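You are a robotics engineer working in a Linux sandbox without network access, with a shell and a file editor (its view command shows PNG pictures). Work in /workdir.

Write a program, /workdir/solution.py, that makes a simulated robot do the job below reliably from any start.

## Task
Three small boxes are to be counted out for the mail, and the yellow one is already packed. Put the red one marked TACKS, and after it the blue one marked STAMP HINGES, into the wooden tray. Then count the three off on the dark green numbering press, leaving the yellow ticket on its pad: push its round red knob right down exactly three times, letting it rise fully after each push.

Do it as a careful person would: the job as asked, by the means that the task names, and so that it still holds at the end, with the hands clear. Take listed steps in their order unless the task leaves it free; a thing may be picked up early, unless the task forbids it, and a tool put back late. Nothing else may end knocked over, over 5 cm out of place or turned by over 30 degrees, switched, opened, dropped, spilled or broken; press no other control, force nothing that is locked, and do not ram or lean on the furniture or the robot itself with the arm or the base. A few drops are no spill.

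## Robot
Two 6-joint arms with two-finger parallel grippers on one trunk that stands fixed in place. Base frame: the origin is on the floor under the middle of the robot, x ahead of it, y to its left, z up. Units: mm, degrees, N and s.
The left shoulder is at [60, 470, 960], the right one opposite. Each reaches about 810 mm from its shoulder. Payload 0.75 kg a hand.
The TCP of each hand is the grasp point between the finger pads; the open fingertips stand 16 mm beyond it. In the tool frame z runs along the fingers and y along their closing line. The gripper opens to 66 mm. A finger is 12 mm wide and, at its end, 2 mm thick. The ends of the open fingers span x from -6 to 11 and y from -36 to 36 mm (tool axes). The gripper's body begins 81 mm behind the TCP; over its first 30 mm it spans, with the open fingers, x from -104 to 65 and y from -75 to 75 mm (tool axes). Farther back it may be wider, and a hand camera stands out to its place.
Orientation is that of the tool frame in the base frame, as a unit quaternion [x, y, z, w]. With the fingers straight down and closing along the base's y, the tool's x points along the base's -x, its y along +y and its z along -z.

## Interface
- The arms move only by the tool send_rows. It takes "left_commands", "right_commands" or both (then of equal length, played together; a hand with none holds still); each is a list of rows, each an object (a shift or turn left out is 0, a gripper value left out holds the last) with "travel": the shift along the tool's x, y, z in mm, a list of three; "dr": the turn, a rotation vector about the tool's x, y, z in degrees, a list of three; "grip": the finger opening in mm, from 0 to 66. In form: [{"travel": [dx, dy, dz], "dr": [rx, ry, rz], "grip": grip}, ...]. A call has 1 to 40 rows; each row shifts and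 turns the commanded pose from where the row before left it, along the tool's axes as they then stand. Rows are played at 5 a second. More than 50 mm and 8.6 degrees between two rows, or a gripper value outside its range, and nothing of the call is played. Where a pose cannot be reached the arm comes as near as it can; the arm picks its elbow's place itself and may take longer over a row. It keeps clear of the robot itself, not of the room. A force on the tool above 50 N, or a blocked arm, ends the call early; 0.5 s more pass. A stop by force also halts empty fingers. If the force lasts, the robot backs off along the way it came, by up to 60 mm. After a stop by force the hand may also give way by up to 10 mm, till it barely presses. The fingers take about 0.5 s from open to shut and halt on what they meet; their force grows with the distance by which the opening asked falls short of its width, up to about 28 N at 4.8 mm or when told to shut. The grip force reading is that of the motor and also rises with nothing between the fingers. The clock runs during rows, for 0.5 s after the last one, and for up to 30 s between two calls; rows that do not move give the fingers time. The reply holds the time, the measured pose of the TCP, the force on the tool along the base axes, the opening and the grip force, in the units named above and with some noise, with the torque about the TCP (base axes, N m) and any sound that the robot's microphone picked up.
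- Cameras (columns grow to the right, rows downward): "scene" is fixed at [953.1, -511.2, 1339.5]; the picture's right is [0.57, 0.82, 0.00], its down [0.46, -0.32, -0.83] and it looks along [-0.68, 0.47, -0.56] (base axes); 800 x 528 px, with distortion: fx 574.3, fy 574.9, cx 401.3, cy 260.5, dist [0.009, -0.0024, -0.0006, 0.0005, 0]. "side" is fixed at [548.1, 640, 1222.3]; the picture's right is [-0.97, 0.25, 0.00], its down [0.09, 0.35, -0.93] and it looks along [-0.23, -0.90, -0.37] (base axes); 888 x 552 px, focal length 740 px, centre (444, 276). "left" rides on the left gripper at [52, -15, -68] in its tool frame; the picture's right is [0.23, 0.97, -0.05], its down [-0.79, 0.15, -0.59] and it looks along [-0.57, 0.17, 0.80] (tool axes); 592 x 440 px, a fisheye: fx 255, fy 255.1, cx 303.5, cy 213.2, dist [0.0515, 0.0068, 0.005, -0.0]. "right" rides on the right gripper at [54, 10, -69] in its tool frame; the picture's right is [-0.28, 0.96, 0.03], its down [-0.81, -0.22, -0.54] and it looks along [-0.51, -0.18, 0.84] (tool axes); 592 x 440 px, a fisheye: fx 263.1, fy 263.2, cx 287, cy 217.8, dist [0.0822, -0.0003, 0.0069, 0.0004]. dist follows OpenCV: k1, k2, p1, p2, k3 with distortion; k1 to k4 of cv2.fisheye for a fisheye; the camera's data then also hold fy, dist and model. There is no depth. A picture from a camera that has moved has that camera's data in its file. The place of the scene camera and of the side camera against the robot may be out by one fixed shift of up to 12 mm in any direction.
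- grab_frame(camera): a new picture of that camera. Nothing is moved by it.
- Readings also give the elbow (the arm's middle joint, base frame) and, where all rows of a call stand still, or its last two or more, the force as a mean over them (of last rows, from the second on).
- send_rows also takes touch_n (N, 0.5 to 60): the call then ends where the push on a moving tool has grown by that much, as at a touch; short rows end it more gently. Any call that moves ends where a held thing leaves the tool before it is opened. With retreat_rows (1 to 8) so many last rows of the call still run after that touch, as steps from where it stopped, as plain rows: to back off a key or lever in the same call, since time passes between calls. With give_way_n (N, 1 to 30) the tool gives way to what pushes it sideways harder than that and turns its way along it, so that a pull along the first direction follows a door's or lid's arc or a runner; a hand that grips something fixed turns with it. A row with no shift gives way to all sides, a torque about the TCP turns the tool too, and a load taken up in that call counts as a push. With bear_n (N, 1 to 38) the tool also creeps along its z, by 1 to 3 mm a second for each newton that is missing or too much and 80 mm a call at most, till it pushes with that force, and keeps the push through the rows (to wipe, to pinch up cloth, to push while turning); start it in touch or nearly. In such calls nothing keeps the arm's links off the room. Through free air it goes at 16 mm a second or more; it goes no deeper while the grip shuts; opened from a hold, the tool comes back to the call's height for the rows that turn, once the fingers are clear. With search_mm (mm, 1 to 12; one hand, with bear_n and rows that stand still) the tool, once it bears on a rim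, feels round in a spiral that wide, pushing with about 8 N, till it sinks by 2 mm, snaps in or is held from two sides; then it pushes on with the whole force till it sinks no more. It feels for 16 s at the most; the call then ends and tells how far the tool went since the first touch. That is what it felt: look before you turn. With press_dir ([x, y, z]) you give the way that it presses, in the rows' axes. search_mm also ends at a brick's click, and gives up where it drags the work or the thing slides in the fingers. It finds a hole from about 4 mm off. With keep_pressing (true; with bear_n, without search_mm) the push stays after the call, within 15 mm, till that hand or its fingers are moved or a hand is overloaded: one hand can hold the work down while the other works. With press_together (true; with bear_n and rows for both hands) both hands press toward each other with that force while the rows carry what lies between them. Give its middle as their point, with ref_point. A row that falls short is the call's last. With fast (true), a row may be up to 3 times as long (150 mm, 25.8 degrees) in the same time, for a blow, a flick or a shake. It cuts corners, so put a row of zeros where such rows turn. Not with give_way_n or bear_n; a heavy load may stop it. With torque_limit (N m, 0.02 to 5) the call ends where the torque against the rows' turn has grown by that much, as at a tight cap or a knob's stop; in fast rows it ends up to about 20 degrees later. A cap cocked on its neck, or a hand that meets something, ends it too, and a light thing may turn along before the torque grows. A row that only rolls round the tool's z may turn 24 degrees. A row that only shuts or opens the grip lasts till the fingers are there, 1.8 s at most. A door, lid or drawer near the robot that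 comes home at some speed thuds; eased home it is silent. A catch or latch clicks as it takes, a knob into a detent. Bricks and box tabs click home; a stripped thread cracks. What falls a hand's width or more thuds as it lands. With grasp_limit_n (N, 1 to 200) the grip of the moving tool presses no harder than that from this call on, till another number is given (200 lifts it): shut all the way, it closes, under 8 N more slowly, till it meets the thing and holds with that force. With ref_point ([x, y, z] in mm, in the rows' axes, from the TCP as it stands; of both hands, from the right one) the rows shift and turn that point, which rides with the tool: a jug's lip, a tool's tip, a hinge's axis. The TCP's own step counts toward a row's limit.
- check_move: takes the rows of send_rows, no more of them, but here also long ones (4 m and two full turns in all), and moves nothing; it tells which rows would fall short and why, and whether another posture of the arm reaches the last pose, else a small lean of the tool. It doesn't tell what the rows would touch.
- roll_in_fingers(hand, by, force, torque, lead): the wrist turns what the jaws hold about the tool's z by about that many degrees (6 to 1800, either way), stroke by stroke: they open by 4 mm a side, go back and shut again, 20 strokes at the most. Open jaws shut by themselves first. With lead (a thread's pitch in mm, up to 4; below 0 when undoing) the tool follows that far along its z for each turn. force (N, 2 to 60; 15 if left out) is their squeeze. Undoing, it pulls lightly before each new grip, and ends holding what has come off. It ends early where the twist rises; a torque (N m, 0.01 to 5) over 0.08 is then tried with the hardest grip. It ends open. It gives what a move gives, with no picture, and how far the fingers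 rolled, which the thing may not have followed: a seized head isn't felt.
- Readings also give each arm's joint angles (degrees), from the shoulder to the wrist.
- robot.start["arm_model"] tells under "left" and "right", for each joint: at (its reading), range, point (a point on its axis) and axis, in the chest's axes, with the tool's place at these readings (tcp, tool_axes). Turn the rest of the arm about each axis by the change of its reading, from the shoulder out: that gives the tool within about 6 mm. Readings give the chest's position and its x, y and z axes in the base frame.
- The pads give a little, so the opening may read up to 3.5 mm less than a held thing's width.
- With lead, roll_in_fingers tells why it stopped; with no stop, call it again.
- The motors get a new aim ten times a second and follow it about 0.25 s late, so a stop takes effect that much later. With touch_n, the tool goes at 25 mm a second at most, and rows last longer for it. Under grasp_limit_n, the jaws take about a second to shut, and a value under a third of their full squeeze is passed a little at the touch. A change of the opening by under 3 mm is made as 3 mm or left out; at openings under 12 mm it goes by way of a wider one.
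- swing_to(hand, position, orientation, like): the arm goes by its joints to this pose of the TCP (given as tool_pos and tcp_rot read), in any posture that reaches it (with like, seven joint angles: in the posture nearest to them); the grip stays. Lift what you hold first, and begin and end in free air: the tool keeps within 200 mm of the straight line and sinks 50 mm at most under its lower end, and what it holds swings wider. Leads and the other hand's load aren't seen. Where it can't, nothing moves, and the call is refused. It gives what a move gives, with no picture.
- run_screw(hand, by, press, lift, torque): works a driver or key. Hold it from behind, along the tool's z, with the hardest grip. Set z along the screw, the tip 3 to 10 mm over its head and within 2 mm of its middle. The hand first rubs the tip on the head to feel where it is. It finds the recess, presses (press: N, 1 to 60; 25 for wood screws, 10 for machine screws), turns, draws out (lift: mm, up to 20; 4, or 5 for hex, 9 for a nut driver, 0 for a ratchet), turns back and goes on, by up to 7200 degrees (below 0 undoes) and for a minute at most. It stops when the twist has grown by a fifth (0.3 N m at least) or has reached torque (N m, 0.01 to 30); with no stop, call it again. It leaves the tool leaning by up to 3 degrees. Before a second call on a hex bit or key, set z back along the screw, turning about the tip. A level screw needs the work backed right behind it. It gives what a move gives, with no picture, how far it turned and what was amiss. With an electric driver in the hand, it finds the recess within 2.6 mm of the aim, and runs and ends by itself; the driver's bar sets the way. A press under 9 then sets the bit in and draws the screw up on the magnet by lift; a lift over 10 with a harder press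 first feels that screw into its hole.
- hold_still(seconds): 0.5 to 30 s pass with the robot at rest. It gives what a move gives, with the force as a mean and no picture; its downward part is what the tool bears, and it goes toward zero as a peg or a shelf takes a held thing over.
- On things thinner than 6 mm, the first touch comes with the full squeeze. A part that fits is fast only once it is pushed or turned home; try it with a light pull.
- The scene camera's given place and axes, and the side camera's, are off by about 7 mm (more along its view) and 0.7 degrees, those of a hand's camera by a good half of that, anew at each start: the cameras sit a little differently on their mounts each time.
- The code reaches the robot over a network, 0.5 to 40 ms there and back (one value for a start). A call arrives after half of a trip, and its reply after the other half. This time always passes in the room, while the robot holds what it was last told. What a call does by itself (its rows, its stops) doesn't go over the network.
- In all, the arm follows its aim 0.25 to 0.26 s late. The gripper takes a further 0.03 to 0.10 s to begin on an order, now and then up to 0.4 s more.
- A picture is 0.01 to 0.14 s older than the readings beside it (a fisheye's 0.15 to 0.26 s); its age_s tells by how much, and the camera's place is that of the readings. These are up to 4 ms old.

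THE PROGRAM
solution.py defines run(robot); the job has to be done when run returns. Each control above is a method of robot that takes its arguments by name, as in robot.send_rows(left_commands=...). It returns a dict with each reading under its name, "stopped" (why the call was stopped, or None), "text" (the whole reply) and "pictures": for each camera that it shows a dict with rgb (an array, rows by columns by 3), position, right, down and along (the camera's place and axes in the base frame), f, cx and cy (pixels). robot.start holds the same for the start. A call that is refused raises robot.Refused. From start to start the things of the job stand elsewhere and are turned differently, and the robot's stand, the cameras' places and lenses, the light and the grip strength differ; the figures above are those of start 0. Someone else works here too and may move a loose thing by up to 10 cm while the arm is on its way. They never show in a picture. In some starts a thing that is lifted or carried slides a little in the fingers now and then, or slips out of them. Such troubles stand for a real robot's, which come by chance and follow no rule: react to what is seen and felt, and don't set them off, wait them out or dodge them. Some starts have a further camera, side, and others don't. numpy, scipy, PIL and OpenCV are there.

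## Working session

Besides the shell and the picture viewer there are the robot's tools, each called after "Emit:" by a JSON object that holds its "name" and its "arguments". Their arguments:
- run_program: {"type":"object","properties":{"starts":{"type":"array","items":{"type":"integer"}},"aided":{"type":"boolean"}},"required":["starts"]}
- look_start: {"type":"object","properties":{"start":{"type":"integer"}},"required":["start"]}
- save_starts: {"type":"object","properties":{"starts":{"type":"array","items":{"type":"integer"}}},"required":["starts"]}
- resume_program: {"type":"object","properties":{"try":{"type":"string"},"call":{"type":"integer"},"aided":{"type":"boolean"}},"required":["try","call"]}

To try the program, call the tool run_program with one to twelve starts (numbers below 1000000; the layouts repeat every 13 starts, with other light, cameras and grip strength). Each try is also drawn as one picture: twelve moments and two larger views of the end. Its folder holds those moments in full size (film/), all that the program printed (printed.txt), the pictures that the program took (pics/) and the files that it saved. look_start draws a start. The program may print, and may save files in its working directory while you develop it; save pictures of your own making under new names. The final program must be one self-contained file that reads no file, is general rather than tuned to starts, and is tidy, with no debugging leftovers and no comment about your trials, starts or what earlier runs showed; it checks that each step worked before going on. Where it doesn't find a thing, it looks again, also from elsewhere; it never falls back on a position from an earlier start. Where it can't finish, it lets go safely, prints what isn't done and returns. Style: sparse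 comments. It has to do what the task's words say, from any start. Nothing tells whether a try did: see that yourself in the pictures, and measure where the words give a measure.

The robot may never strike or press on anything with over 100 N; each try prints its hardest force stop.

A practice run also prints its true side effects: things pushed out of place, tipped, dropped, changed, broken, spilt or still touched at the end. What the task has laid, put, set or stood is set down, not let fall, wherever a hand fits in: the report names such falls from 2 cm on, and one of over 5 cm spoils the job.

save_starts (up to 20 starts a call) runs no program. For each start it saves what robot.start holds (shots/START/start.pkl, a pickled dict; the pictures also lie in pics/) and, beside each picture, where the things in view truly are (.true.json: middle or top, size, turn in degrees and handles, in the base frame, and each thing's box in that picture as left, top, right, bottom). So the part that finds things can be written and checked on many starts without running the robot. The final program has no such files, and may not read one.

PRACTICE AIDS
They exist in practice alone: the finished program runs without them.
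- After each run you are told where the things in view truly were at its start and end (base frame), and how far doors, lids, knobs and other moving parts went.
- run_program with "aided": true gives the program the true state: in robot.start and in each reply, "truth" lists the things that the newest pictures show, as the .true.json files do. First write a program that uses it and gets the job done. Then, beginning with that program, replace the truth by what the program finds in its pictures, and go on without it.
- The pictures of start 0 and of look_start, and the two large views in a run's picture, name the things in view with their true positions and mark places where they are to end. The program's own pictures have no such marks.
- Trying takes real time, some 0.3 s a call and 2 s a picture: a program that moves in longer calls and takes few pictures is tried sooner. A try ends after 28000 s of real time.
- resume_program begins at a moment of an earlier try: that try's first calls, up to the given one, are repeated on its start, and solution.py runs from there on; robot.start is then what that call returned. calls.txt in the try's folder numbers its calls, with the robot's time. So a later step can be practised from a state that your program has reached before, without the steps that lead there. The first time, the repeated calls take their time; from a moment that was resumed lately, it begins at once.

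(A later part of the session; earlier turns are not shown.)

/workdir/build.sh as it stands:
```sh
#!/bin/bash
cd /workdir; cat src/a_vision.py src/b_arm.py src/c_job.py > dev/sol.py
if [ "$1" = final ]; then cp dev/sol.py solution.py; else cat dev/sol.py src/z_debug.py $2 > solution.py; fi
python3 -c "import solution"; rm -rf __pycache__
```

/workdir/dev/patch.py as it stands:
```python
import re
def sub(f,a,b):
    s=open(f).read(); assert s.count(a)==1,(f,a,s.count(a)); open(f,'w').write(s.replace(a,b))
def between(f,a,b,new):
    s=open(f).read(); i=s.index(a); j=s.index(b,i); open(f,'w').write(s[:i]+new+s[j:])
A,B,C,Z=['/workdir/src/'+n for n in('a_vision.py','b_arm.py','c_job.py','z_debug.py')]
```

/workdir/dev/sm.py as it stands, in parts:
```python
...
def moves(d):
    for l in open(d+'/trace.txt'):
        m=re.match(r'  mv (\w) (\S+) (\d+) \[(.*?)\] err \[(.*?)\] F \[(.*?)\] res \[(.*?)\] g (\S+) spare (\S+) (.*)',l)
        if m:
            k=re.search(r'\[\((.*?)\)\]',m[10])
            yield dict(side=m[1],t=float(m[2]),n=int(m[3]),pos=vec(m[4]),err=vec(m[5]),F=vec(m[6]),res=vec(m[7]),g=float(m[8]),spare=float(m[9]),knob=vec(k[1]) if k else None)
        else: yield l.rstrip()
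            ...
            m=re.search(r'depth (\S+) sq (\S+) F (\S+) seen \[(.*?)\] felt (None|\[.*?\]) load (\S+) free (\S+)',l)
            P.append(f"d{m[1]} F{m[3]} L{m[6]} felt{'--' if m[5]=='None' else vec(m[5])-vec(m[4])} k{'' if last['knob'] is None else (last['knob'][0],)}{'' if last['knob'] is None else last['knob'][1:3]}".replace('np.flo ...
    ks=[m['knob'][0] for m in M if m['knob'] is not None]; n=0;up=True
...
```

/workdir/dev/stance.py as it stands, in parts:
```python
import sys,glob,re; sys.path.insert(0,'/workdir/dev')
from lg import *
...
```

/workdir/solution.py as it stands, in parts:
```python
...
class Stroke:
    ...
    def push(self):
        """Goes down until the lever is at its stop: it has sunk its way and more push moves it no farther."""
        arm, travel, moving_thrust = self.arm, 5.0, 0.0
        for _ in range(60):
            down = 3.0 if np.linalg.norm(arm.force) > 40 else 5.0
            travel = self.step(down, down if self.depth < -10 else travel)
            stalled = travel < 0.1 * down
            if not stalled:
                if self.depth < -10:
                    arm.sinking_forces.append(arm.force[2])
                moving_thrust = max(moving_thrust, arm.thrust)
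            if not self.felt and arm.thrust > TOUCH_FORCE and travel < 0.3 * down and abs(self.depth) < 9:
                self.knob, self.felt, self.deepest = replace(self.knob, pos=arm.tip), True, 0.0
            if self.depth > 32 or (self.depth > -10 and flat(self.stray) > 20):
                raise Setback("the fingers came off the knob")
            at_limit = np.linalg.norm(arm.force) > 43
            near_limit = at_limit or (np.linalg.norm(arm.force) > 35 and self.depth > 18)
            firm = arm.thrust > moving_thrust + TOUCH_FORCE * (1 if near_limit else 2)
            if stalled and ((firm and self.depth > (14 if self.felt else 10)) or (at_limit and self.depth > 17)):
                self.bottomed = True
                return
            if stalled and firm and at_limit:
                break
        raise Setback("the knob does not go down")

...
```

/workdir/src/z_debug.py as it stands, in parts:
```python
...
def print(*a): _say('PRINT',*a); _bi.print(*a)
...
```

```bash
cd /workdir && python3 dev/sm.py 021; grep -n -E "^# (step|push)|mv l" runs/021_start1011/trace.txt | sed -n 8,75p | cut -c1-200
```

```text
021_start1011 res [-1. -0. -3.] [4. 3. 7.] touch ['-1.4', '-1.0'] cpu 15.
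    3 d21.6 F45 L38 felt[ 1. -1. -0.] k((16.8),)[511. 262.] | d21.4 F44 L41 felt[-2. -3.  0.] k((16.7),)[511. 263.] | d22.4 F44 L40 felt[-2. -3.  0.] k((16.8),)[511. 263.]
021_start1013 res [-2.  1. -4.] [ 7.  5. 10.] touch ['0.1', '5.3'] cpu 13.
    3 d18.9 F20 L14 felt-- k((16.8),)[562. 129.] | d19.1 F20 L13 felt-- k((16.8),)[562. 128.] | d18.4 F19 L13 felt-- k((16.8),)[562. 128.]
145:  mv l 118.8 1 [486.1 225.5 920.3] err [ 1.5 -1.7  5. ] F [ 3.1 -0.7  5.2] res [-2.7 -1.3 -3. ] g 0.0 spare 91 [(-0.0, [511.0, 262.0, 811.0])] 
146:# step 2.1 depth -32.1 sq 2.9 stray [-0.5 -1.2] F [ 3.1 -0.7  5.2]
147:  mv l 119.5 1 [485.7 225.5 916.7] err [ 1.8 -1.2  6.4] F [3.9 0.4 6.2] res [-4.2 -2.7 -3. ] g 0.0 spare 92 [(-0.0, [511.0, 262.0, 811.0])] 
148:# step 3.6 depth -28.5 sq 1.4 stray [-0.  0.] F [3.9 0.4 6.2]
149:  mv l 120.3 1 [484.7 224.1 913. ] err [ 1.9 -0.9  7.7] F [ 2.1 -1.1  6.3] res [-1.7  0.9 -1.5] g 0.0 spare 94 [(-0.0, [511.0, 262.0, 811.0])] 
150:# step 3.7 depth -24.8 sq 1.3 stray [-0.2 -0.2] F [ 2.1 -1.1  6.3]
151:  mv l 121.0 1 [482.9 223.2 907.6] err [ 1.1 -0.4  7.3] F [ 3.4 -0.4  5.4] res [-3.9 -0.4 -1.1] g 0.0 spare 97 [(-0.0, [511.0, 262.0, 811.0])] 
152:# step 5.4 depth -19.4 sq -0.4 stray [-0.8  0.7] F [ 3.4 -0.4  5.4]
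153:  mv l 121.7 1 [482.4 220.6 902.1] err [ 0.9 -0.6  6.8] F [-1.5  1.8  3.8] res [-0.  -1.7  2.9] g 0.0 spare 97 [(-0.0, [511.0, 262.0, 811.0])] 
154:# step 5.5 depth -13.9 sq -0.5 stray [-0. -0.] F [-1.5  1.8  3.8]
155:  mv l 122.5 1 [481.8 218.9 898.1] err [ 1.4 -0.7  7.8] F [ 3.1 -0.9  4.5] res [-2.9  0.1  0.5] g 0.0 spare 99 [(-0.0, [511.0, 262.0, 811.0])] 
156:# step 4.0 depth -9.9 sq 1.0 stray [ 0.3 -0.4] F [ 3.1 -0.9  4.5]
157:  mv l 123.2 1 [480.1 217.8 893. ] err [ 1.3 -1.1  7.7] F [ 3.  -1.2  5.8] res [-3.4  0.6 -1.3] g 0.0 spare 101 [(-0.0, [511.0, 262.0, 811.0])] 
158:# step 5.1 depth -4.8 sq 0.9 stray [-0.2  0.1] F [ 3.  -1.2  5.8]
159:  mv l 123.9 1 [480.3 215.8 888.9] err [ 2.2 -0.5  8.6] F [2.3 0.1 7.7] res [-3.4  0.  -2.3] g 0.0 spare 101 [(-0.0, [511.0, 262.0, 811.0])] 
160:# step 4.1 depth -0.7 sq 1.8 stray [ 0.9 -0.5] F [2.3 0.1 7.7]
161:  mv l 124.6 1 [480.  215.5 888. ] err [ 5.1  1.6 12.7] F [10.6 -3.5 16.6] res [-10.5   5.6 -14.3] g 0.0 spare 102 [(0.4, [511.0, 262.0, 811.0])] 
162:# step 0.9 depth 0.2 sq 5.9 stray [ 1.  -0.3] F [10.6 -3.5 16.6]
163:  mv l 125.4 1 [479.  214.5 886.9] err [ 3.6 -0.7 16.6] F [ 6.5 -3.4 18.8] res [ -9.    6.  -11.5] g 0.0 spare 103 [(1.8, [511.0, 262.0, 811.0])] 
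164:# step 1.1 depth 1.1 sq 9.8 stray [-0.3  0. ] F [ 6.5 -3.4 18.8]
165:  mv l 126.1 1 [477.6 212.4 884. ] err [ 4.  -1.6 18.7] F [ 7.3 -2.2 20.7] res [-11.2   3.5 -12. ] g 0.0 spare 105 [(4.4, [511.0, 262.0, 811.0])] 
166:# step 2.9 depth 4.0 sq 11.8 stray [0.1 0.3] F [ 7.3 -2.2 20.7]
167:  mv l 126.8 1 [475.8 210.6 880.8] err [ 5.1  0.6 20.5] F [ 6.5 -1.4 21.8] res [-10.4   5.3 -11.1] g 0.0 spare 108 [(7.1, [511.0, 262.0, 811.0])] 
168:# step 3.2 depth 7.2 sq 13.6 stray [0.  0.9] F [ 6.5 -1.4 21.8]
169:  mv l 127.5 1 [475.3 209.1 879.9] err [ 6.7  2.  24.6] F [ 2.7  2.5 23.1] res [-7.6  3.2 -6.1] g 0.0 spare 109 [(8.2, [511.0, 262.0, 811.0])] 
170:# step 0.9 depth 8.2 sq 17.7 stray [0.1 0.1] F [ 2.7  2.5 23.1]
171:  mv l 128.3 1 [473.9 206.9 876.1] err [ 6.7 -1.7 25.8] F [ 4.  -0.5 23.9] res [-7.9  3.9 -7.3] g 0.0 spare 111 [(11.2, [511.0, 262.0, 811.0])] 
172:# step 3.8 depth 12.0 sq 18.9 stray [0.5 0.4] F [ 4.  -0.5 23.9]
173:  mv l 129.0 1 [473.5 206.  875.2] err [ 8.8  1.8 29.9] F [-1.7  5.3 25.9] res [-3.9  2.1 -1.7] g 0.0 spare 111 [(12.2, [511.0, 262.0, 811.0])] 
174:# step 0.9 depth 12.9 sq 23.0 stray [0.5 0. ] F [-1.7  5.3 25.9]
175:  mv l 129.7 1 [472.8 204.1 872.7] err [ 9.7 -1.5 32.4] F [-1.1  5.3 28.3] res [-4.9 -0.5 -2.6] g 0.0 spare 113 [(13.9, [511.0, 262.0, 811.0])] 
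176:# step 2.5 depth 15.4 sq 25.5 stray [ 0.9 -0.5] F [-1.1  5.3 28.3]
177:  mv l 130.5 1 [471.3 202.  870.1] err [10.3 -1.6 34.8] F [-1.1  4.9 29.3] res [-4.7  0.5 -1.6] g 0.0 spare 115 [(16.0, [511.0, 262.0, 811.0])] 
178:# step 2.6 depth 18.0 sq 27.9 stray [ 0.4 -1.2] F [-1.1  4.9 29.3]
179:  mv l 131.2 1 [470.6 196.5 867.8] err [10.9 -6.3 37.5] F [ 0.3  0.3 29.2] res [-3.5  2.4 -1.3] g 0.0 spare 116 [(16.7, [511.0, 262.0, 811.0])] 
180:# step 2.3 depth 20.3 sq 30.5 stray [ 0.6 -5.7] F [ 0.3  0.3 29.2]
181:  mv l 131.9 1 [471.1 195.4 866.9] err [ 12.7 -10.3  41.6] F [ 9.3 -7.1 40.3] res [-13.2   8.6 -19. ] g 0.0 spare 117 [(16.8, [511.0, 262.0, 811.0])] 
182:# step 0.9 depth 21.2 sq 34.6 stray [ 1.5 -6.6] F [ 9.3 -7.1 40.3]
183:  mv l 132.7 1 [471.3 194.6 866.6] err [ 13.  -10.5  44.3] F [ 8.4 -7.3 42.2] res [-12.8   9.9 -18.7] g 0.0 spare 117 [(16.8, [511.0, 262.0, 811.0])] 
184:# step 0.3 depth 21.5 sq 37.3 stray [ 1.7 -7.5] F [ 8.4 -7.3 42.2]
185:  mv l 133.4 1 [471.7 193.3 866.6] err [ 14.1 -11.7  47.3] F [ 5.9 -5.6 43.8] res [-10.8   8.1 -16.5] g 0.0 spare 118 [(16.8, [511.0, 262.0, 811.0])] 
186:# step 0.0 depth 21.6 sq 40.3 stray [ 2.2 -8.8] F [ 5.9 -5.6 43.8]
187:# push None depth 21.6 sq 40.3 F 45 seen [476.8 217.3 872.1] felt [477.6 216.7 871.9] load 38 free 0
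189:  mv l 134.3 2 [471.5 193.1 867. ] err [  8.8 -15.5  37.7] F [-13.6   3.5  23.7] res [10.3 -5.9 13.6] g 0.0 spare 117 [(16.7, [511.0, 262.0, 811.0])] 
190:# step -0.4 depth 21.2 sq 30.7 stray [ 2.  -9.1] F [-13.6   3.5  23.7]
191:  mv l 135.2 2 [471.4 193.6 868. ] err [  7.6 -17.3  28.7] F [-1.8 -4.8 18.4] res [ 3.2 -3.1  3.3] g 0.0 spare 116 [(16.0, [511.0, 262.0, 811.0])] 
192:# step -1.0 depth 20.1 sq 21.7 stray [ 1.5 -9. ] F [-1.8 -4.8 18.4]
193:  mv l 136.2 2 [473.2 196.  874.1] err [  5.8 -15.7  24.8] F [-0.7 -6.6 16.5] res [ 2.4 -0.2  0.9] g 0.0 spare 113 [(11.5, [511.0, 262.0, 811.0])] 
194:# step -6.1 depth 14.0 sq 17.8 stray [ 0.9 -9.7] F [-0.7 -6.6 16.5]
195:  mv l 137.1 2 [475.  201.1 882. ] err [  3.1 -17.3  22.7] F [-0.8 -6.2 15.6] res [ 0.3 -2.9  0.4] g 0.0 spare 111 [(5.6, [511.0, 262.0, 811.0])] 
196:# step -7.9 depth 6.1 sq 15.8 stray [-0.9 -9.8] F [-0.8 -6.2 15.6]
197:  mv l 138.0 2 [477.3 208.8 888.9] err [ -0.8 -16.7  19.6] F [-5.8 -4.8 14.3] res [ 1.5 -2.4  1.8] g 0.0 spare 108 [(-0.0, [511.0, 262.0, 811.0])] 
198:# step -6.9 depth -0.8 sq 12.7 stray [-2.5 -7.4] F [-5.8 -4.8 14.3]
199:  mv l 138.9 2 [478.3 219.4 888.9] err [-3.5 -7.7  9.6] F [-14.5   3.8   5.1] res [ 6.7 -4.8 10.1] g 0.0 spare 106 [(-0.0, [511.0, 263.0, 811.0])] 
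200:# step -0.1 depth -0.9 sq 2.8 stray [-1.9  3.5] F [-14.5   3.8   5.1]
201:  mv l 139.9 2 [483.  218.6 892.6] err [-0.1  1.3  3.3] F [-16.1  10.3  -0.8] res [10.5 -6.3 13.3] g 0.0 spare 97 [(-0.0, [511.0, 263.0, 811.0])] 
202:# step -3.7 depth -4.6 sq -3.5 stray [1.7 1.6] F [-16.1  10.3  -0.8]
203:  mv l 140.8 2 [481.2 219.6 916.8] err [ -1.9   2.3 -18.2] F [ 0.4  0.1 -9.1] res [ 0.6  0.2 -6.5] g 0.0 spare 85 [(-0.0, [511.0, 263.0, 811.0])] 
204:  mv l 141.5 1 [481.4 219.2 923.7] err [ -1.7   1.9 -17.4] F [ 0.4  0.8 -8.5] res [ 0.1 -1.1 -6.4] g 0.0 spare 82 [(-0.0, [511.0, 263.0, 811.0])] 
207:  mv l 143.5 2 [486.7 228.  914. ] err [ -2.1  -2.  -10.4] F [ 16.5 -10.1  -0.1] res [-11.7   4.8 -17.9] g 0.0 spare 87 [(-0.0, [511.0, 263.0, 811.0])] 
210:  mv l 145.3 1 [486.9 226.3 912.2] err [-0.4  0.4 -7.2] F [14.3 -7.4  2.2] res [-10.4   4.7 -16.6] g 0.0 spare 89 [(-0.0, [511.0, 263.0, 811.0])] 
211:# step 1.7 depth -23.9 sq 3.3 stray [1.1 1.3] F [14.3 -7.4  2.2]
212:  mv l 146.0 1 [485.5 223.1 910.3] err [ 0.4  0.2 -4.1] F [12.2 -6.2  2.2] res [ -8.4   3.6 -12.6] g 0.0 spare 89 [(-0.0, [511.0, 263.0, 811.0])] 
213:# step 1.9 depth -22.0 sq 3.1 stray [ 0.2 -1.3] F [12.2 -6.2  2.2]
214:  mv l 146.8 1 [484.7 222.8 906.5] err [ 0.9  0.2 -2.9] F [11.6 -4.9  3.2] res [ -8.6   2.2 -12.4] g 0.0 spare 91 [(-0.0, [511.0, 263.0, 811.0])] 
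215:# step 3.8 depth -18.2 sq 1.2 stray [ 0.3 -0.4] F [11.6 -4.9  3.2]
216:  mv l 147.5 1 [483.9 221.1 904. ] err [ 1.5 -0.2 -0.4] F [ 9.6 -3.9  2.9] res [-6.6  1.3 -8.6] g 0.0 spare 93 [(-0.0, [511.0, 263.0, 811.0])] 
217:# step 2.5 depth -15.6 sq 2.5 stray [ 0.1 -1.3] F [ 9.6 -3.9  2.9]
```

```bash
cd /workdir && cat > dev/x_probe.py <<'EOF'
def run(robot):
    r=robot.start
    def show(r):
        _bi.print(r['time_s'],r['left_tool_pos'],r['left_force'],[(t['now'],t['pivot']) for t in r.get('truth',[]) if 'knob' in t['name']], r.get('stopped'))
    show(r)
    _bi.print(r['text'][:1200])
    r=robot.grab_frame(camera='scene')
    _bi.print([(t['now'],t['pivot']) for t in r.get('truth',[]) if 'knob' in t['name']])
EOF
./build.sh dev dev/x_probe.py
```

```text
(no output)
```

Emit:
{"name": "resume_program", "arguments": {"try": "020_start1011", "call": 136, "aided": true}}

```text
start 1011: the program ran to its end; ended at 124 s after 1 calls; force stops 0; side effects: numberer lever is still touched; picture: runs/022_start1011/film.png
truly, at the start (base frame, mm): supply box middle [352.0, -236.0, 753.0], turned 171.0 degrees; outgoing mail tray top [442.0, -56.0, 740.0], turned 175.0 degrees; supply box middle [567.0, -338.0, 753.0], turned 80.0 degrees; numbering press knob middle [472.0, 209.0, 811.0], turned to -0.0 degrees (shut 0.0, open 18.0); outgoing mail tray middle [442.0, -56.0, 753.0], turned 175.0 degrees; supply box middle [496.0, 35.0, 757.0], turned 175.0 degrees; lot ticket middle [455.0, 184.0, 748.0], turned -126.0 degrees; numbering press middle [474.0, 212.0, 779.0], turned -36.0 degrees
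truly, at the end (base frame, mm): supply box middle [453.0, -103.0, 757.0], turned -171.0 degrees; outgoing mail tray top [442.0, -56.0, 740.0], turned 175.0 degrees; supply box middle [423.0, -12.0, 757.0], turned 98.0 degrees; numbering press knob middle [474.0, 211.0, 791.0], turned to 16.8 degrees (shut 0.0, open 18.0); lot ticket middle [455.0, 185.0, 748.0], turned -126.0 degrees; numbering press middle [474.0, 211.0, 779.0], turned -36.0 degrees; supply box middle [496.0, 35.0, 757.0], turned 175.0 degrees; receipt card middle [632.0, 84.0, 736.0], turned -69.0 degrees; small parcel middle [637.0, 341.0, 766.0], turned -38.0 degrees; void stamp middle [701.0, 122.0, 775.0], turned -98.0 degrees; outgoing mail tray middle [442.0, -56.0, 753.0], turned 175.0 degrees; bookplate card middle [540.0, 480.0, 736.0], turned -79.0 degrees; ink pad middle [649.0, -82.0, 743.0], turned -85.0 degrees; boxed video tape middle [765.0, 8.0, 831.0], turned -4.0 degrees; postal scale tare key middle [821.0, 236.0, 758.0], slid to -0.0 (shut 0.0, open 3.0); desk right top drawer middle [469.0, -73.0, 582.0], slid to 0.0 (shut 0.0, open 360.0)
truly, parts that move: numbering press knob turns from 0 (shut) to 18 (open) degrees: -0 at the start, -0 to 16.8 on the way, 16.8 at the end; desk right top drawer slides from 0 (shut) to 360 (open) mm: 0 at the start, 0 to 0 on the way, 0 at the end; desk right second drawer slides from 0 (shut) to 360 (open) mm: 0 at the start, 0 to 0 on the way, 0 at the end; postal scale tare key slides from 0 (shut) to 3 (open) mm: -0 at the start, -0 to -0 on the way, -0 at the end
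123.8 [470.3, 194.3, 866.5] [12.0, -8.5, 47.7] [(16.8, [511.0, 262.0, 811.0])] None
time_s: 123.8
left_tool_pos: [470.3, 194.3, 866.5]
left_tcp_rot: [0.258, 0.964, -0.022, 0.053]
left_force: [12.0, -8.5, 47.7]
left_moment: [0.59, 0.46, -0.08]
left_grip_width: 0.0
left_grasp_force: 21.9
left_joint angles: [33.8, 29.6, 0.0, 85.4, 0.4, 58.5, 3.6]
left_elbow: [226.3, 358.9, 1191.9]
right_tool_pos: [300.8, -397.9, 1059.3]
right_tcp_rot: [-0.142, 0.99, 0.004, -0.001]
right_force: [11.2, 4.3, 3.1]
right_moment: [0.17, -0.41, -0.04]
right_grip_width: 65.7
right_grasp_force: 0.0
right_joint angles: [16.3, -20.3, 0.0, 110.9, 0.5, 89.4, -0.1]
right_elbow: [13.9, -484.0, 1261.9]
left joints allow a turn about the tool's z of: [180.0, -170.0]
chest position: [-0.8, -0.1, 959.9]
chest axes: [[1.0, 0.0, 0.0009], [0.0, 1.0, 0.0002], [-0.0009, -0.0002, 1.0]]
[(16.8, [511.0, 262.0, 811.0])]
```

```bash
cd /workdir && cat > dev/hi.py <<'EOF'
import sys,glob,re,numpy as np,os
sys.path.insert(0,'dev')
from sm import *
rows=[]
for d in sorted(glob.glob('runs/01[0-9]*')+glob.glob('runs/02*')):
    if not os.path.exists(d+'/trace.txt'): continue
    last=None;cur=[]
    for l in moves(d):
        if isinstance(l,dict): last=l
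        elif l.startswith('# step') and last['knob'] is not None:
            m=re.match(r'# step (\S+) depth (\S+)',l); cur.append((float(m[1]),float(m[2]),np.linalg.norm(last['F']),last['knob'][0]))
        elif l.startswith('# push'):
            felt='felt None' not in l
            # keep only the descent
            i=len(cur)-1
            while i>0 and cur[i-1][1]<=cur[i][1]+9 and cur[i][1]>-8: i-=1
            rows+=[(d[5:],felt,*c,j==len(cur[i:])-1) for j,c in enumerate(cur[i:])]; cur=[]
print('pushes',sum(r[-1] for r in rows),'min end angle',min(r[5] for r in rows if r[-1]),'max F',max(r[4] for r in rows))
print('end F hist',np.histogram([r[4] for r in rows if r[-1]],[0,20,25,30,35,40,43,45,47,49,60])[0])
for lo in (38,40,43):
    for dep in (18,19,20,20.5,21):
        k=[r[5] for r in rows if r[4]>lo and r[3]>dep]
        print(lo,dep,len(k),min(k) if k else None)
print([ (r[0],r[1],r[2],r[3],round(r[4]),r[5]) for r in rows if r[4]>41 and not r[-1]])
EOF
python3 dev/hi.py | sed 's/np.float64//g'
```

```text
pushes 99 min end angle 16.7 max F 45.585743385405046
end F hist [12 30 13  6 11 18  8  1  0  0]
38 18 42 16.7
38 19 35 16.7
38 20 6 16.7
38 20.5 5 16.7
38 21 5 16.7
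40 18 31 16.7
40 19 24 16.7
40 20 6 16.7
40 20.5 5 16.7
40 21 5 16.7
43 18 10 16.7
43 19 10 16.7
43 20 4 16.7
43 20.5 4 16.7
43 21 4 16.7
[('021_start1011', True, 0.9, 21.2, 42, (16.8)), ('021_start1011', True, 0.3, 21.5, 44, (16.8))]
```

```bash
cd /workdir && python3 - <<'EOF'
import sys
sys.path.insert(0,'/workdir/dev')
from patch import *
sub(C,"""            if stalled and ((firm and self.depth > (14 if self.felt else 10)) or (at_limit and self.depth > 17)):
""","""            if (stalled and firm and self.depth > (14 if self.felt else 10)
                    or at_limit and self.depth > (17 if stalled else 20)):
""")
EOF
./build.sh && grep -n "at_limit" solution.py
```

```text
890:            at_limit = np.linalg.norm(arm.force) > 43
891:            near_limit = at_limit or (np.linalg.norm(arm.force) > 35 and self.depth > 18)
894:                    or at_limit and self.depth > (17 if stalled else 20)):
897:            if stalled and firm and at_limit:
```

Emit:
{"name": "run_program", "arguments": {"starts": [1024,1037,1050,1063,1014,1015,1016,1017,1018,1019,1020,1021], "aided": true}}

```text
start 1024: the program ran to its end; ended at 248 s after 255 calls; force stops 0; side effects: none; picture: runs/023_start1024/film.png
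truly, at the start (base frame, mm): supply box middle [352.0, -236.0, 753.0], turned 171.0 degrees; outgoing mail tray top [442.0, -56.0, 740.0], turned 175.0 degrees; supply box middle [567.0, -338.0, 753.0], turned 80.0 degrees; numbering press knob middle [472.0, 209.0, 811.0], turned to -0.0 degrees (shut 0.0, open 18.0); supply box middle [496.0, 35.0, 757.0], turned 175.0 degrees; lot ticket middle [455.0, 184.0, 748.0], turned -126.0 degrees; outgoing mail tray middle [442.0, -56.0, 753.0], turned 175.0 degrees; numbering press middle [474.0, 212.0, 779.0], turned -36.0 degrees
truly, at the end (base frame, mm): supply box middle [448.0, -104.0, 757.0], turned -171.0 degrees; outgoing mail tray top [442.0, -56.0, 740.0], turned 175.0 degrees; supply box middle [430.0, -17.0, 757.0], turned 99.0 degrees; numbering press knob middle [474.0, 205.0, 811.0], turned to -0.0 degrees (shut 0.0, open 18.0); numbering press middle [476.0, 208.0, 779.0], turned -35.0 degrees; bookplate card middle [540.0, 480.0, 736.0], turned -79.0 degrees; lot ticket middle [457.0, 181.0, 748.0], turned -125.0 degrees; small parcel middle [637.0, 341.0, 766.0], turned -38.0 degrees
truly, parts that move: numbering press knob turns from 0 (shut) to 18 (open) degrees: -0 at the start, -0 to 16.8 on the way, -0 at the end; desk right top drawer slides from 0 (shut) to 360 (open) mm: 0 at the start, 0 to 0 on the way, 0 at the end; desk right second drawer slides from 0 (shut) to 360 (open) mm: 0 at the start, 0 to 0 on the way, 0 at the end; postal scale tare key slides from 0 (shut) to 3 (open) mm: -0 at the start, -0 to -0 on the way, -0 at the end
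red box: it is no longer under the hand
red box: stopped in row 6 (right hand): the held thing left the tool; the commanded pose is now the measured one
push 1: at its stop 19 mm down
push 2: at its stop 19 mm down
push 3: at its stop 19 mm down
Done: both boxes packed and the knob pushed three times.

start 1037: the program ran to its end; ended at 225 s after 234 calls; force stops 0; side effects: none; picture: runs/023_start1037/film.png
truly, at the start (base frame, mm): supply box middle [352.0, -236.0, 753.0], turned 172.0 degrees; outgoing mail tray top [442.0, -56.0, 740.0], turned 175.0 degrees; supply box middle [567.0, -338.0, 753.0], turned 80.0 degrees; numbering press knob middle [472.0, 209.0, 811.0], turned to -0.0 degrees (shut 0.0, open 18.0); supply box middle [496.0, 35.0, 757.0], turned 175.0 degrees; lot ticket middle [455.0, 184.0, 748.0], turned -126.0 degrees; outgoing mail tray middle [442.0, -56.0, 753.0], turned 175.0 degrees; numbering press middle [474.0, 212.0, 779.0], turned -36.0 degrees; receipt card middle [632.0, 85.0, 736.0], turned -69.0 degrees; ink pad middle [649.0, -82.0, 743.0], turned -85.0 degrees; void stamp middle [701.0, 122.0, 775.0], turned -98.0 degrees
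truly, at the end (base frame, mm): supply box middle [428.0, -27.0, 757.0], turned -156.0 degrees; outgoing mail tray top [442.0, -56.0, 740.0], turned 175.0 degrees; supply box middle [467.0, -106.0, 757.0], turned -6.0 degrees; numbering press knob middle [474.0, 222.0, 811.0], turned to -0.0 degrees (shut 0.0, open 18.0); numbering press middle [476.0, 225.0, 779.0], turned -36.0 degrees; lot ticket middle [456.0, 199.0, 748.0], turned -126.0 degrees; bookplate card middle [540.0, 480.0, 736.0], turned -79.0 degrees; small parcel middle [637.0, 341.0, 766.0], turned -38.0 degrees
truly, parts that move: numbering press knob turns from 0 (shut) to 18 (open) degrees: -0 at the start, -0 to 16.8 on the way, -0 at the end; desk right top drawer slides from 0 (shut) to 360 (open) mm: 0 at the start, 0 to 0 on the way, 0 at the end; desk right second drawer slides from 0 (shut) to 360 (open) mm: 0 at the start, 0 to 0 on the way, 0 at the end; postal scale tare key slides from 0 (shut) to 3 (open) mm: -0 at the start, -0 to -0 on the way, -0 at the end
blue box: stopped in row 5 (right hand): the held thing left the tool; the commanded pose is now the measured one
push 1: at its stop 19 mm down
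push 2: at its stop 21 mm down
push 3: at its stop 18 mm down
Done: both boxes packed and the knob pushed three times.

start 1050: the program ran to its end; ended at 179 s after 208 calls; force stops 0; side effects: none; picture: runs/023_start1050/film.png
truly, at the start (base frame, mm): supply box middle [352.0, -236.0, 753.0], turned 172.0 degrees; outgoing mail tray top [442.0, -56.0, 740.0], turned 175.0 degrees; supply box middle [567.0, -338.0, 753.0], turned 80.0 degrees; numbering press knob middle [472.0, 209.0, 811.0], turned to -0.0 degrees (shut 0.0, open 18.0); outgoing mail tray middle [442.0, -56.0, 753.0], turned 175.0 degrees; supply box middle [496.0, 35.0, 757.0], turned 175.0 degrees; lot ticket middle [455.0, 184.0, 748.0], turned -126.0 degrees; numbering press middle [474.0, 212.0, 779.0], turned -36.0 degrees; ink pad middle [649.0, -82.0, 743.0], turned -85.0 degrees
truly, at the end (base frame, mm): supply box middle [443.0, -108.0, 757.0], turned -170.0 degrees; outgoing mail tray top [442.0, -56.0, 740.0], turned 175.0 degrees; supply box middle [420.0, -18.0, 757.0], turned 99.0 degrees; numbering press knob middle [470.0, 204.0, 811.0], turned to -0.0 degrees (shut 0.0, open 18.0); numbering press middle [472.0, 208.0, 779.0], turned -35.0 degrees; bookplate card middle [540.0, 480.0, 736.0], turned -79.0 degrees; lot ticket middle [453.0, 181.0, 748.0], turned -125.0 degrees; small parcel middle [637.0, 341.0, 766.0], turned -38.0 degrees
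truly, parts that move: numbering press knob turns from 0 (shut) to 18 (open) degrees: -0 at the start, -0 to 16.8 on the way, -0 at the end; desk right top drawer slides from 0 (shut) to 360 (open) mm: 0 at the start, 0 to 0 on the way, 0 at the end; desk right second drawer slides from 0 (shut) to 360 (open) mm: 0 at the start, 0 to 0 on the way, 0 at the end; postal scale tare key slides from 0 (shut) to 3 (open) mm: -0 at the start, -0 to -0 on the way, -0 at the end
push 1: at its stop 19 mm down
push 2: at its stop 20 mm down
push 3: at its stop 20 mm down
Done: both boxes packed and the knob pushed three times.

start 1063: the program ran to its end; ended at 189 s after 216 calls; force stops 0; side effects: none; picture: runs/023_start1063/film.png
truly, at the start (base frame, mm): supply box middle [352.0, -236.0, 753.0], turned 171.0 degrees; outgoing mail tray top [442.0, -56.0, 740.0], turned 175.0 degrees; supply box middle [567.0, -338.0, 753.0], turned 80.0 degrees; numbering press knob middle [472.0, 209.0, 811.0], turned to -0.0 degrees (shut 0.0, open 18.0); outgoing mail tray middle [442.0, -56.0, 753.0], turned 175.0 degrees; supply box middle [496.0, 35.0, 757.0], turned 175.0 degrees; lot ticket middle [455.0, 184.0, 748.0], turned -126.0 degrees; numbering press middle [474.0, 212.0, 779.0], turned -36.0 degrees
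truly, at the end (base frame, mm): supply box middle [466.0, -107.0, 757.0], turned -171.0 degrees; outgoing mail tray top [442.0, -56.0, 740.0], turned 175.0 degrees; supply box middle [423.0, -28.0, 757.0], turned 38.0 degrees; numbering press knob middle [476.0, 202.0, 811.0], turned to -0.0 degrees (shut 0.0, open 18.0); numbering press middle [478.0, 205.0, 779.0], turned -35.0 degrees; bookplate card middle [540.0, 480.0, 736.0], turned -79.0 degrees; lot ticket middle [459.0, 178.0, 748.0], turned -125.0 degrees; small parcel middle [637.0, 341.0, 766.0], turned -38.0 degrees
truly, parts that move: numbering press knob turns from 0 (shut) to 18 (open) degrees: -0 at the start, -0 to 16.8 on the way, -0 at the end; desk right top drawer slides from 0 (shut) to 360 (open) mm: 0 at the start, 0 to 0 on the way, 0 at the end; desk right second drawer slides from 0 (shut) to 360 (open) mm: 0 at the start, 0 to 0 on the way, 0 at the end; postal scale tare key slides from 0 (shut) to 3 (open) mm: -0 at the start, -0 to -0 on the way, -0 at the end
push 1: at its stop 20 mm down
push 2: at its stop 19 mm down
push 3: at its stop 19 mm down
Done: both boxes packed and the knob pushed three times.

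start 1014: the program ran to its end; ended at 182 s after 211 calls; force stops 0; side effects: none; picture: runs/023_start1014/film.png
truly, at the start (base frame, mm): supply box middle [392.0, -358.0, 744.0], turned -36.0 degrees; outgoing mail tray top [468.0, -169.0, 730.0], turned 173.0 degrees; supply box middle [540.0, -369.0, 744.0], turned 80.0 degrees; numbering press knob middle [505.0, 105.0, 801.0], turned to -0.0 degrees (shut 0.0, open 18.0); lot ticket middle [476.0, 102.0, 739.0], turned -174.0 degrees; numbering press middle [509.0, 105.0, 769.0], turned -84.0 degrees; supply box middle [525.0, -80.0, 748.0], turned 173.0 degrees; outgoing mail tray middle [468.0, -169.0, 744.0], turned 173.0 degrees; china bell middle [696.0, -330.0, 779.0], turned 121.0 degrees
truly, at the end (base frame, mm): supply box middle [451.0, -112.0, 748.0], turned 83.0 degrees; outgoing mail tray top [468.0, -169.0, 730.0], turned 173.0 degrees; supply box middle [478.0, -213.0, 748.0], turned -6.0 degrees; numbering press knob middle [510.0, 100.0, 801.0], turned to -0.0 degrees (shut 0.0, open 18.0); outgoing mail tray middle [468.0, -169.0, 744.0], turned 173.0 degrees; bookplate card middle [595.0, 392.0, 727.0], turned -114.0 degrees
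truly, parts that move: numbering press knob turns from 0 (shut) to 18 (open) degrees: -0 at the start, -0 to 16.8 on the way, -0 at the end; desk right top drawer slides from 0 (shut) to 360 (open) mm: 0 at the start, 0 to 0 on the way, 0 at the end; desk right second drawer slides from 0 (shut) to 360 (open) mm: 47.5 at the start, 47.5 to 47.5 on the way, 47.5 at the end; postal scale tare key slides from 0 (shut) to 3 (open) mm: -0 at the start, -0 to -0 on the way, -0 at the end
red box: it is no longer under the hand
push 1: at its stop 17 mm down
push 2: at its stop 17 mm down
push 3: at its stop 16 mm down
Done: both boxes packed and the knob pushed three times.

start 1015: the program ran to its end; ended at 165 s after 193 calls; force stops 0; side effects: none; picture: runs/023_start1015/film.png
truly, at the start (base frame, mm): supply box middle [324.0, -172.0, 741.0], turned -95.0 degrees; outgoing mail tray top [502.0, 16.0, 727.0], turned -165.0 degrees; supply box middle [629.0, -237.0, 741.0], turned -3.0 degrees; numbering press knob middle [498.0, 266.0, 798.0], turned to -0.0 degrees (shut 0.0, open 18.0); supply box middle [521.0, 120.0, 745.0], turned -165.0 degrees; lot ticket middle [468.0, 263.0, 736.0], turned -174.0 degrees; outgoing mail tray middle [502.0, 16.0, 741.0], turned -165.0 degrees; numbering press middle [501.0, 267.0, 766.0], turned -84.0 degrees; receipt card middle [644.0, 189.0, 724.0], turned -87.0 degrees
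truly, at the end (base frame, mm): supply box middle [516.0, -37.0, 745.0], turned -151.0 degrees; outgoing mail tray top [505.0, 20.0, 727.0], turned -165.0 degrees; supply box middle [483.0, 45.0, 745.0], turned 45.0 degrees; numbering press knob middle [498.0, 266.0, 798.0], turned to -0.0 degrees (shut 0.0, open 18.0); lot ticket middle [468.0, 263.0, 736.0], turned -174.0 degrees; numbering press middle [501.0, 267.0, 766.0], turned -84.0 degrees
truly, parts that move: numbering press knob turns from 0 (shut) to 18 (open) degrees: -0 at the start, -0 to 16.8 on the way, -0 at the end; desk right top drawer slides from 0 (shut) to 360 (open) mm: 0 at the start, 0 to 0 on the way, 0 at the end; desk right second drawer slides from 0 (shut) to 360 (open) mm: 0 at the start, 0 to 0 on the way, 0 at the end; postal scale tare key slides from 0 (shut) to 3 (open) mm: -0 at the start, -0 to -0 on the way, -0 at the end; postage printer print key slides from 0 (shut) to 3 (open) mm: -0 at the start, -0 to -0 on the way, -0 at the end
push 1: at its stop 18 mm down
push 2: at its stop 19 mm down
push 3: at its stop 18 mm down
Done: both boxes packed and the knob pushed three times.

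start 1016: the program ran to its end; ended at 304 s after 302 calls; force stops 0; side effects: none; picture: runs/023_start1016/film.png
truly, at the start (base frame, mm): supply box middle [342.0, -356.0, 742.0], turned 146.0 degrees; outgoing mail tray top [423.0, -128.0, 728.0], turned -166.0 degrees; supply box middle [570.0, -387.0, 742.0], turned 95.0 degrees; numbering press knob middle [476.0, 146.0, 800.0], turned to -0.0 degrees (shut 0.0, open 18.0); supply box middle [445.0, -25.0, 746.0], turned -166.0 degrees; outgoing mail tray middle [423.0, -128.0, 742.0], turned -166.0 degrees; lot ticket middle [451.0, 131.0, 737.0], turned -149.0 degrees; numbering press middle [479.0, 148.0, 767.0], turned -59.0 degrees
truly, at the end (base frame, mm): supply box middle [433.0, -141.0, 746.0], turned -129.0 degrees; outgoing mail tray top [419.0, -143.0, 728.0], turned -165.0 degrees; supply box middle [371.0, -85.0, 746.0], turned 102.0 degrees; numbering press knob middle [477.0, 146.0, 800.0], turned to -0.0 degrees (shut 0.0, open 18.0); outgoing mail tray middle [419.0, -143.0, 742.0], turned -165.0 degrees; bookplate card middle [585.0, 404.0, 725.0], turned -70.0 degrees; lot ticket middle [451.0, 131.0, 737.0], turned -149.0 degrees; numbering press middle [480.0, 148.0, 767.0], turned -59.0 degrees
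truly, parts that move: numbering press knob turns from 0 (shut) to 18 (open) degrees: -0 at the start, -0 to 16.8 on the way, -0 at the end; desk right top drawer slides from 0 (shut) to 360 (open) mm: 0 at the start, 0 to 0 on the way, 0 at the end; desk right second drawer slides from 0 (shut) to 360 (open) mm: 0 at the start, 0 to 0 on the way, 0 at the end; postal scale tare key slides from 0 (shut) to 3 (open) mm: -0 at the start, -0 to -0 on the way, -0 at the end; postage printer print key slides from 0 (shut) to 3 (open) mm: -0 at the start, -0 to -0 on the way, -0 at the end
red box: it is no longer under the hand
red box: it is not where it was seen
red box: stopped in row 9 (right hand): the held thing left the tool; the commanded pose is now the measured one
push 1: at its stop 18 mm down
push 2: at its stop 19 mm down
push 3: at its stop 18 mm down
Done: both boxes packed and the knob pushed three times.

start 1017: the program ran to its end; ended at 192 s after 222 calls; force stops 0; side effects: none; picture: runs/023_start1017/film.png
truly, at the start (base frame, mm): supply box middle [348.0, -383.0, 745.0], turned -121.0 degrees; outgoing mail tray top [433.0, -163.0, 732.0], turned -166.0 degrees; supply box middle [595.0, -327.0, 745.0], turned -9.0 degrees; numbering press knob middle [473.0, 102.0, 803.0], turned to -0.0 degrees (shut 0.0, open 18.0); supply box middle [454.0, -60.0, 749.0], turned -166.0 degrees; lot ticket middle [443.0, 103.0, 741.0], turned 178.0 degrees; numbering press middle [477.0, 102.0, 771.0], turned -92.0 degrees; outgoing mail tray middle [433.0, -163.0, 745.0], turned -166.0 degrees; receipt card middle [651.0, -5.0, 729.0], turned -108.0 degrees
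truly, at the end (base frame, mm): supply box middle [396.0, -147.0, 749.0], turned -121.0 degrees; outgoing mail tray top [434.0, -163.0, 732.0], turned -166.0 degrees; supply box middle [464.0, -204.0, 749.0], turned 29.0 degrees; numbering press knob middle [473.0, 102.0, 803.0], turned to -0.0 degrees (shut 0.0, open 18.0); outgoing mail tray middle [434.0, -163.0, 745.0], turned -166.0 degrees; bookplate card middle [596.0, 419.0, 729.0], turned -94.0 degrees
truly, parts that move: numbering press knob turns from 0 (shut) to 18 (open) degrees: -0 at the start, -0 to 16.8 on the way, -0 at the end; desk right top drawer slides from 0 (shut) to 360 (open) mm: 0 at the start, 0 to 0 on the way, 0 at the end; postal scale tare key slides from 0 (shut) to 3 (open) mm: -0 at the start, -0 to -0 on the way, -0 at the end; desk right second drawer slides from 0 (shut) to 360 (open) mm: 0 at the start, 0 to 0 on the way, 0 at the end; postage printer print key slides from 0 (shut) to 3 (open) mm: -0 at the start, -0 to -0 on the way, -0 at the end
red box: it is no longer under the hand
push 1: at its stop 18 mm down
push 2: at its stop 18 mm down
push 3: at its stop 18 mm down
Done: both boxes packed and the knob pushed three times.

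start 1018: the program ran to its end; ended at 168 s after 192 calls; force stops 0; side effects: none; picture: runs/023_start1018/film.png
truly, at the start (base frame, mm): supply box middle [386.0, -344.0, 756.0], turned 39.0 degrees; outgoing mail tray top [415.0, -105.0, 742.0], turned -172.0 degrees; supply box middle [501.0, -308.0, 756.0], turned -68.0 degrees; numbering press knob middle [435.0, 157.0, 813.0], turned to -0.0 degrees (shut 0.0, open 18.0); supply box middle [446.0, -5.0, 760.0], turned -172.0 degrees; outgoing mail tray middle [415.0, -105.0, 756.0], turned -172.0 degrees; lot ticket middle [406.0, 156.0, 751.0], turned -178.0 degrees; numbering press middle [439.0, 157.0, 781.0], turned -88.0 degrees; boxed video tape middle [663.0, -400.0, 833.0], turned -111.0 degrees; receipt card middle [571.0, 48.0, 739.0], turned -91.0 degrees; dish soap middle [714.0, -247.0, 851.0], turned -51.0 degrees
truly, at the end (base frame, mm): supply box middle [388.0, -90.0, 760.0], turned 52.0 degrees; outgoing mail tray top [415.0, -105.0, 742.0], turned -172.0 degrees; supply box middle [453.0, -162.0, 760.0], turned 8.0 degrees; numbering press knob middle [434.0, 155.0, 813.0], turned to -0.0 degrees (shut 0.0, open 18.0); bookplate card middle [518.0, 444.0, 739.0], turned -148.0 degrees; lot ticket middle [404.0, 154.0, 751.0], turned -178.0 degrees; numbering press middle [437.0, 155.0, 781.0], turned -88.0 degrees; boxed video tape middle [663.0, -400.0, 833.0], turned -111.0 degrees; outgoing mail tray middle [415.0, -105.0, 756.0], turned -172.0 degrees
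truly, parts that move: numbering press knob turns from 0 (shut) to 18 (open) degrees: -0 at the start, -0 to 16.8 on the way, -0 at the end; desk right top drawer slides from 0 (shut) to 360 (open) mm: 34.2 at the start, 34.2 to 34.2 on the way, 34.2 at the end; desk right second drawer slides from 0 (shut) to 360 (open) mm: 0 at the start, 0 to 0 on the way, 0 at the end
push 1: at its stop 20 mm down
push 2: at its stop 20 mm down
push 3: at its stop 20 mm down
Done: both boxes packed and the knob pushed three times.

start 1019: the program ran to its end; ended at 195 s after 221 calls; force stops 0; side effects: none; picture: runs/023_start1019/film.png
truly, at the start (base frame, mm): supply box middle [639.0, -257.0, 739.0], turned -81.0 degrees; outgoing mail tray top [460.0, -96.0, 726.0], turned 179.0 degrees; supply box middle [499.0, -349.0, 739.0], turned -72.0 degrees; numbering press knob middle [466.0, 178.0, 797.0], turned to -0.0 degrees (shut 0.0, open 18.0); lot ticket middle [439.0, 166.0, 735.0], turned -156.0 degrees; supply box middle [507.0, -2.0, 743.0], turned 179.0 degrees; numbering press middle [470.0, 179.0, 765.0], turned -66.0 degrees; outgoing mail tray middle [460.0, -96.0, 739.0], turned 179.0 degrees; receipt card middle [629.0, 80.0, 723.0], turned -88.0 degrees
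truly, at the end (base frame, mm): supply box middle [444.0, -65.0, 743.0], turned 179.0 degrees; outgoing mail tray top [460.0, -96.0, 726.0], turned 179.0 degrees; supply box middle [467.0, -150.0, 743.0], turned -1.0 degrees; numbering press knob middle [467.0, 177.0, 797.0], turned to -0.0 degrees (shut 0.0, open 18.0); bookplate card middle [557.0, 440.0, 723.0], turned -67.0 degrees; lot ticket middle [441.0, 165.0, 735.0], turned -156.0 degrees; numbering press middle [471.0, 178.0, 765.0], turned -66.0 degrees
truly, parts that move: numbering press knob turns from 0 (shut) to 18 (open) degrees: -0 at the start, -0 to 16.8 on the way, -0 at the end; desk right top drawer slides from 0 (shut) to 360 (open) mm: 0 at the start, 0 to 0 on the way, 0 at the end; postage printer print key slides from 0 (shut) to 3 (open) mm: -0 at the start, -0 to -0 on the way, -0 at the end; postal scale tare key slides from 0 (shut) to 3 (open) mm: -0 at the start, -0 to -0 on the way, -0 at the end; desk right second drawer slides from 0 (shut) to 360 (open) mm: 37.4 at the start, 37.4 to 37.4 on the way, 37.4 at the end
blue box: it is no longer under the hand
push 1: at its stop 19 mm down
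push 2: at its stop 18 mm down
push 3: at its stop 19 mm down
Done: both boxes packed and the knob pushed three times.

start 1020: the program ran to its end; ended at 175 s after 194 calls; force stops 0; side effects: none; picture: runs/023_start1020/film.png
truly, at the start (base frame, mm): supply box middle [425.0, -307.0, 740.0], turned -161.0 degrees; outgoing mail tray top [385.0, -26.0, 726.0], turned -180.0 degrees; supply box middle [310.0, -364.0, 740.0], turned 150.0 degrees; numbering press knob middle [411.0, 203.0, 797.0], turned to -0.0 degrees (shut 0.0, open 18.0); supply box middle [429.0, 69.0, 744.0], turned -180.0 degrees; outgoing mail tray middle [385.0, -26.0, 740.0], turned -180.0 degrees; book middle [653.0, -305.0, 840.0], turned -150.0 degrees; lot ticket middle [381.0, 205.0, 735.0], turned 178.0 degrees; numbering press middle [414.0, 203.0, 765.0], turned -92.0 degrees; receipt card middle [570.0, 79.0, 723.0], turned -69.0 degrees; ink pad middle [591.0, -98.0, 729.0], turned -126.0 degrees; small parcel middle [614.0, 273.0, 752.0], turned -106.0 degrees
truly, at the end (base frame, mm): supply box middle [420.0, -72.0, 744.0], turned -165.0 degrees; outgoing mail tray top [385.0, -26.0, 726.0], turned -180.0 degrees; supply box middle [348.0, 4.0, 744.0], turned 180.0 degrees; numbering press knob middle [412.0, 200.0, 797.0], turned to -0.0 degrees (shut 0.0, open 18.0); lot ticket middle [383.0, 201.0, 735.0], turned 178.0 degrees; numbering press middle [416.0, 200.0, 765.0], turned -92.0 degrees; bookplate card middle [538.0, 464.0, 723.0], turned -65.0 degrees; book middle [653.0, -305.0, 840.0], turned -150.0 degrees; small parcel middle [614.0, 273.0, 752.0], turned -106.0 degrees
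truly, parts that move: numbering press knob turns from 0 (shut) to 18 (open) degrees: -0 at the start, -0 to 16.8 on the way, -0 at the end; desk right top drawer slides from 0 (shut) to 360 (open) mm: 0 at the start, 0 to 0 on the way, 0 at the end; desk right second drawer slides from 0 (shut) to 360 (open) mm: 31.9 at the start, 31.9 to 31.9 on the way, 31.9 at the end; postal scale tare key slides from 0 (shut) to 3 (open) mm: -0 at the start, -0 to -0 on the way, -0 at the end
push 1: at its stop 19 mm down
push 2: at its stop 20 mm down
push 3: at its stop 20 mm down
Done: both boxes packed and the knob pushed three times.

start 1021: the program ran to its end; ended at 173 s after 205 calls; force stops 0; side effects: none; picture: runs/023_start1021/film.png
truly, at the start (base frame, mm): supply box middle [336.0, -98.0, 739.0], turned 90.0 degrees; outgoing mail tray top [467.0, 37.0, 725.0], turned -174.0 degrees; supply box middle [423.0, -226.0, 739.0], turned -73.0 degrees; numbering press knob middle [498.0, 285.0, 796.0], turned to -0.0 degrees (shut 0.0, open 18.0); supply box middle [501.0, 136.0, 743.0], turned -174.0 degrees; lot ticket middle [469.0, 279.0, 734.0], turned -168.0 degrees; numbering press middle [502.0, 285.0, 764.0], turned -78.0 degrees; outgoing mail tray middle [467.0, 37.0, 739.0], turned -174.0 degrees; receipt card middle [660.0, 157.0, 722.0], turned -109.0 degrees; void stamp middle [738.0, 148.0, 760.0], turned -115.0 degrees
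truly, at the end (base frame, mm): supply box middle [483.0, -19.0, 743.0], turned 37.0 degrees; outgoing mail tray top [467.0, 37.0, 725.0], turned -174.0 degrees; supply box middle [442.0, 59.0, 743.0], turned -129.0 degrees; numbering press knob middle [499.0, 284.0, 796.0], turned to -0.0 degrees (shut 0.0, open 18.0); lot ticket middle [470.0, 278.0, 734.0], turned -168.0 degrees; numbering press middle [503.0, 285.0, 764.0], turned -78.0 degrees
truly, parts that move: numbering press knob turns from 0 (shut) to 18 (open) degrees: -0 at the start, -0 to 16.8 on the way, -0 at the end; desk right top drawer slides from 0 (shut) to 360 (open) mm: 0 at the start, 0 to 0 on the way, 0 at the end; desk right second drawer slides from 0 (shut) to 360 (open) mm: 0 at the start, 0 to 0 on the way, 0 at the end; postal scale tare key slides from 0 (shut) to 3 (open) mm: -0 at the start, -0 to -0 on the way, -0 at the end
push 1: at its stop 19 mm down
push 2: at its stop 20 mm down
push 3: at its stop 19 mm down
Done: both boxes packed and the knob pushed three times.
```

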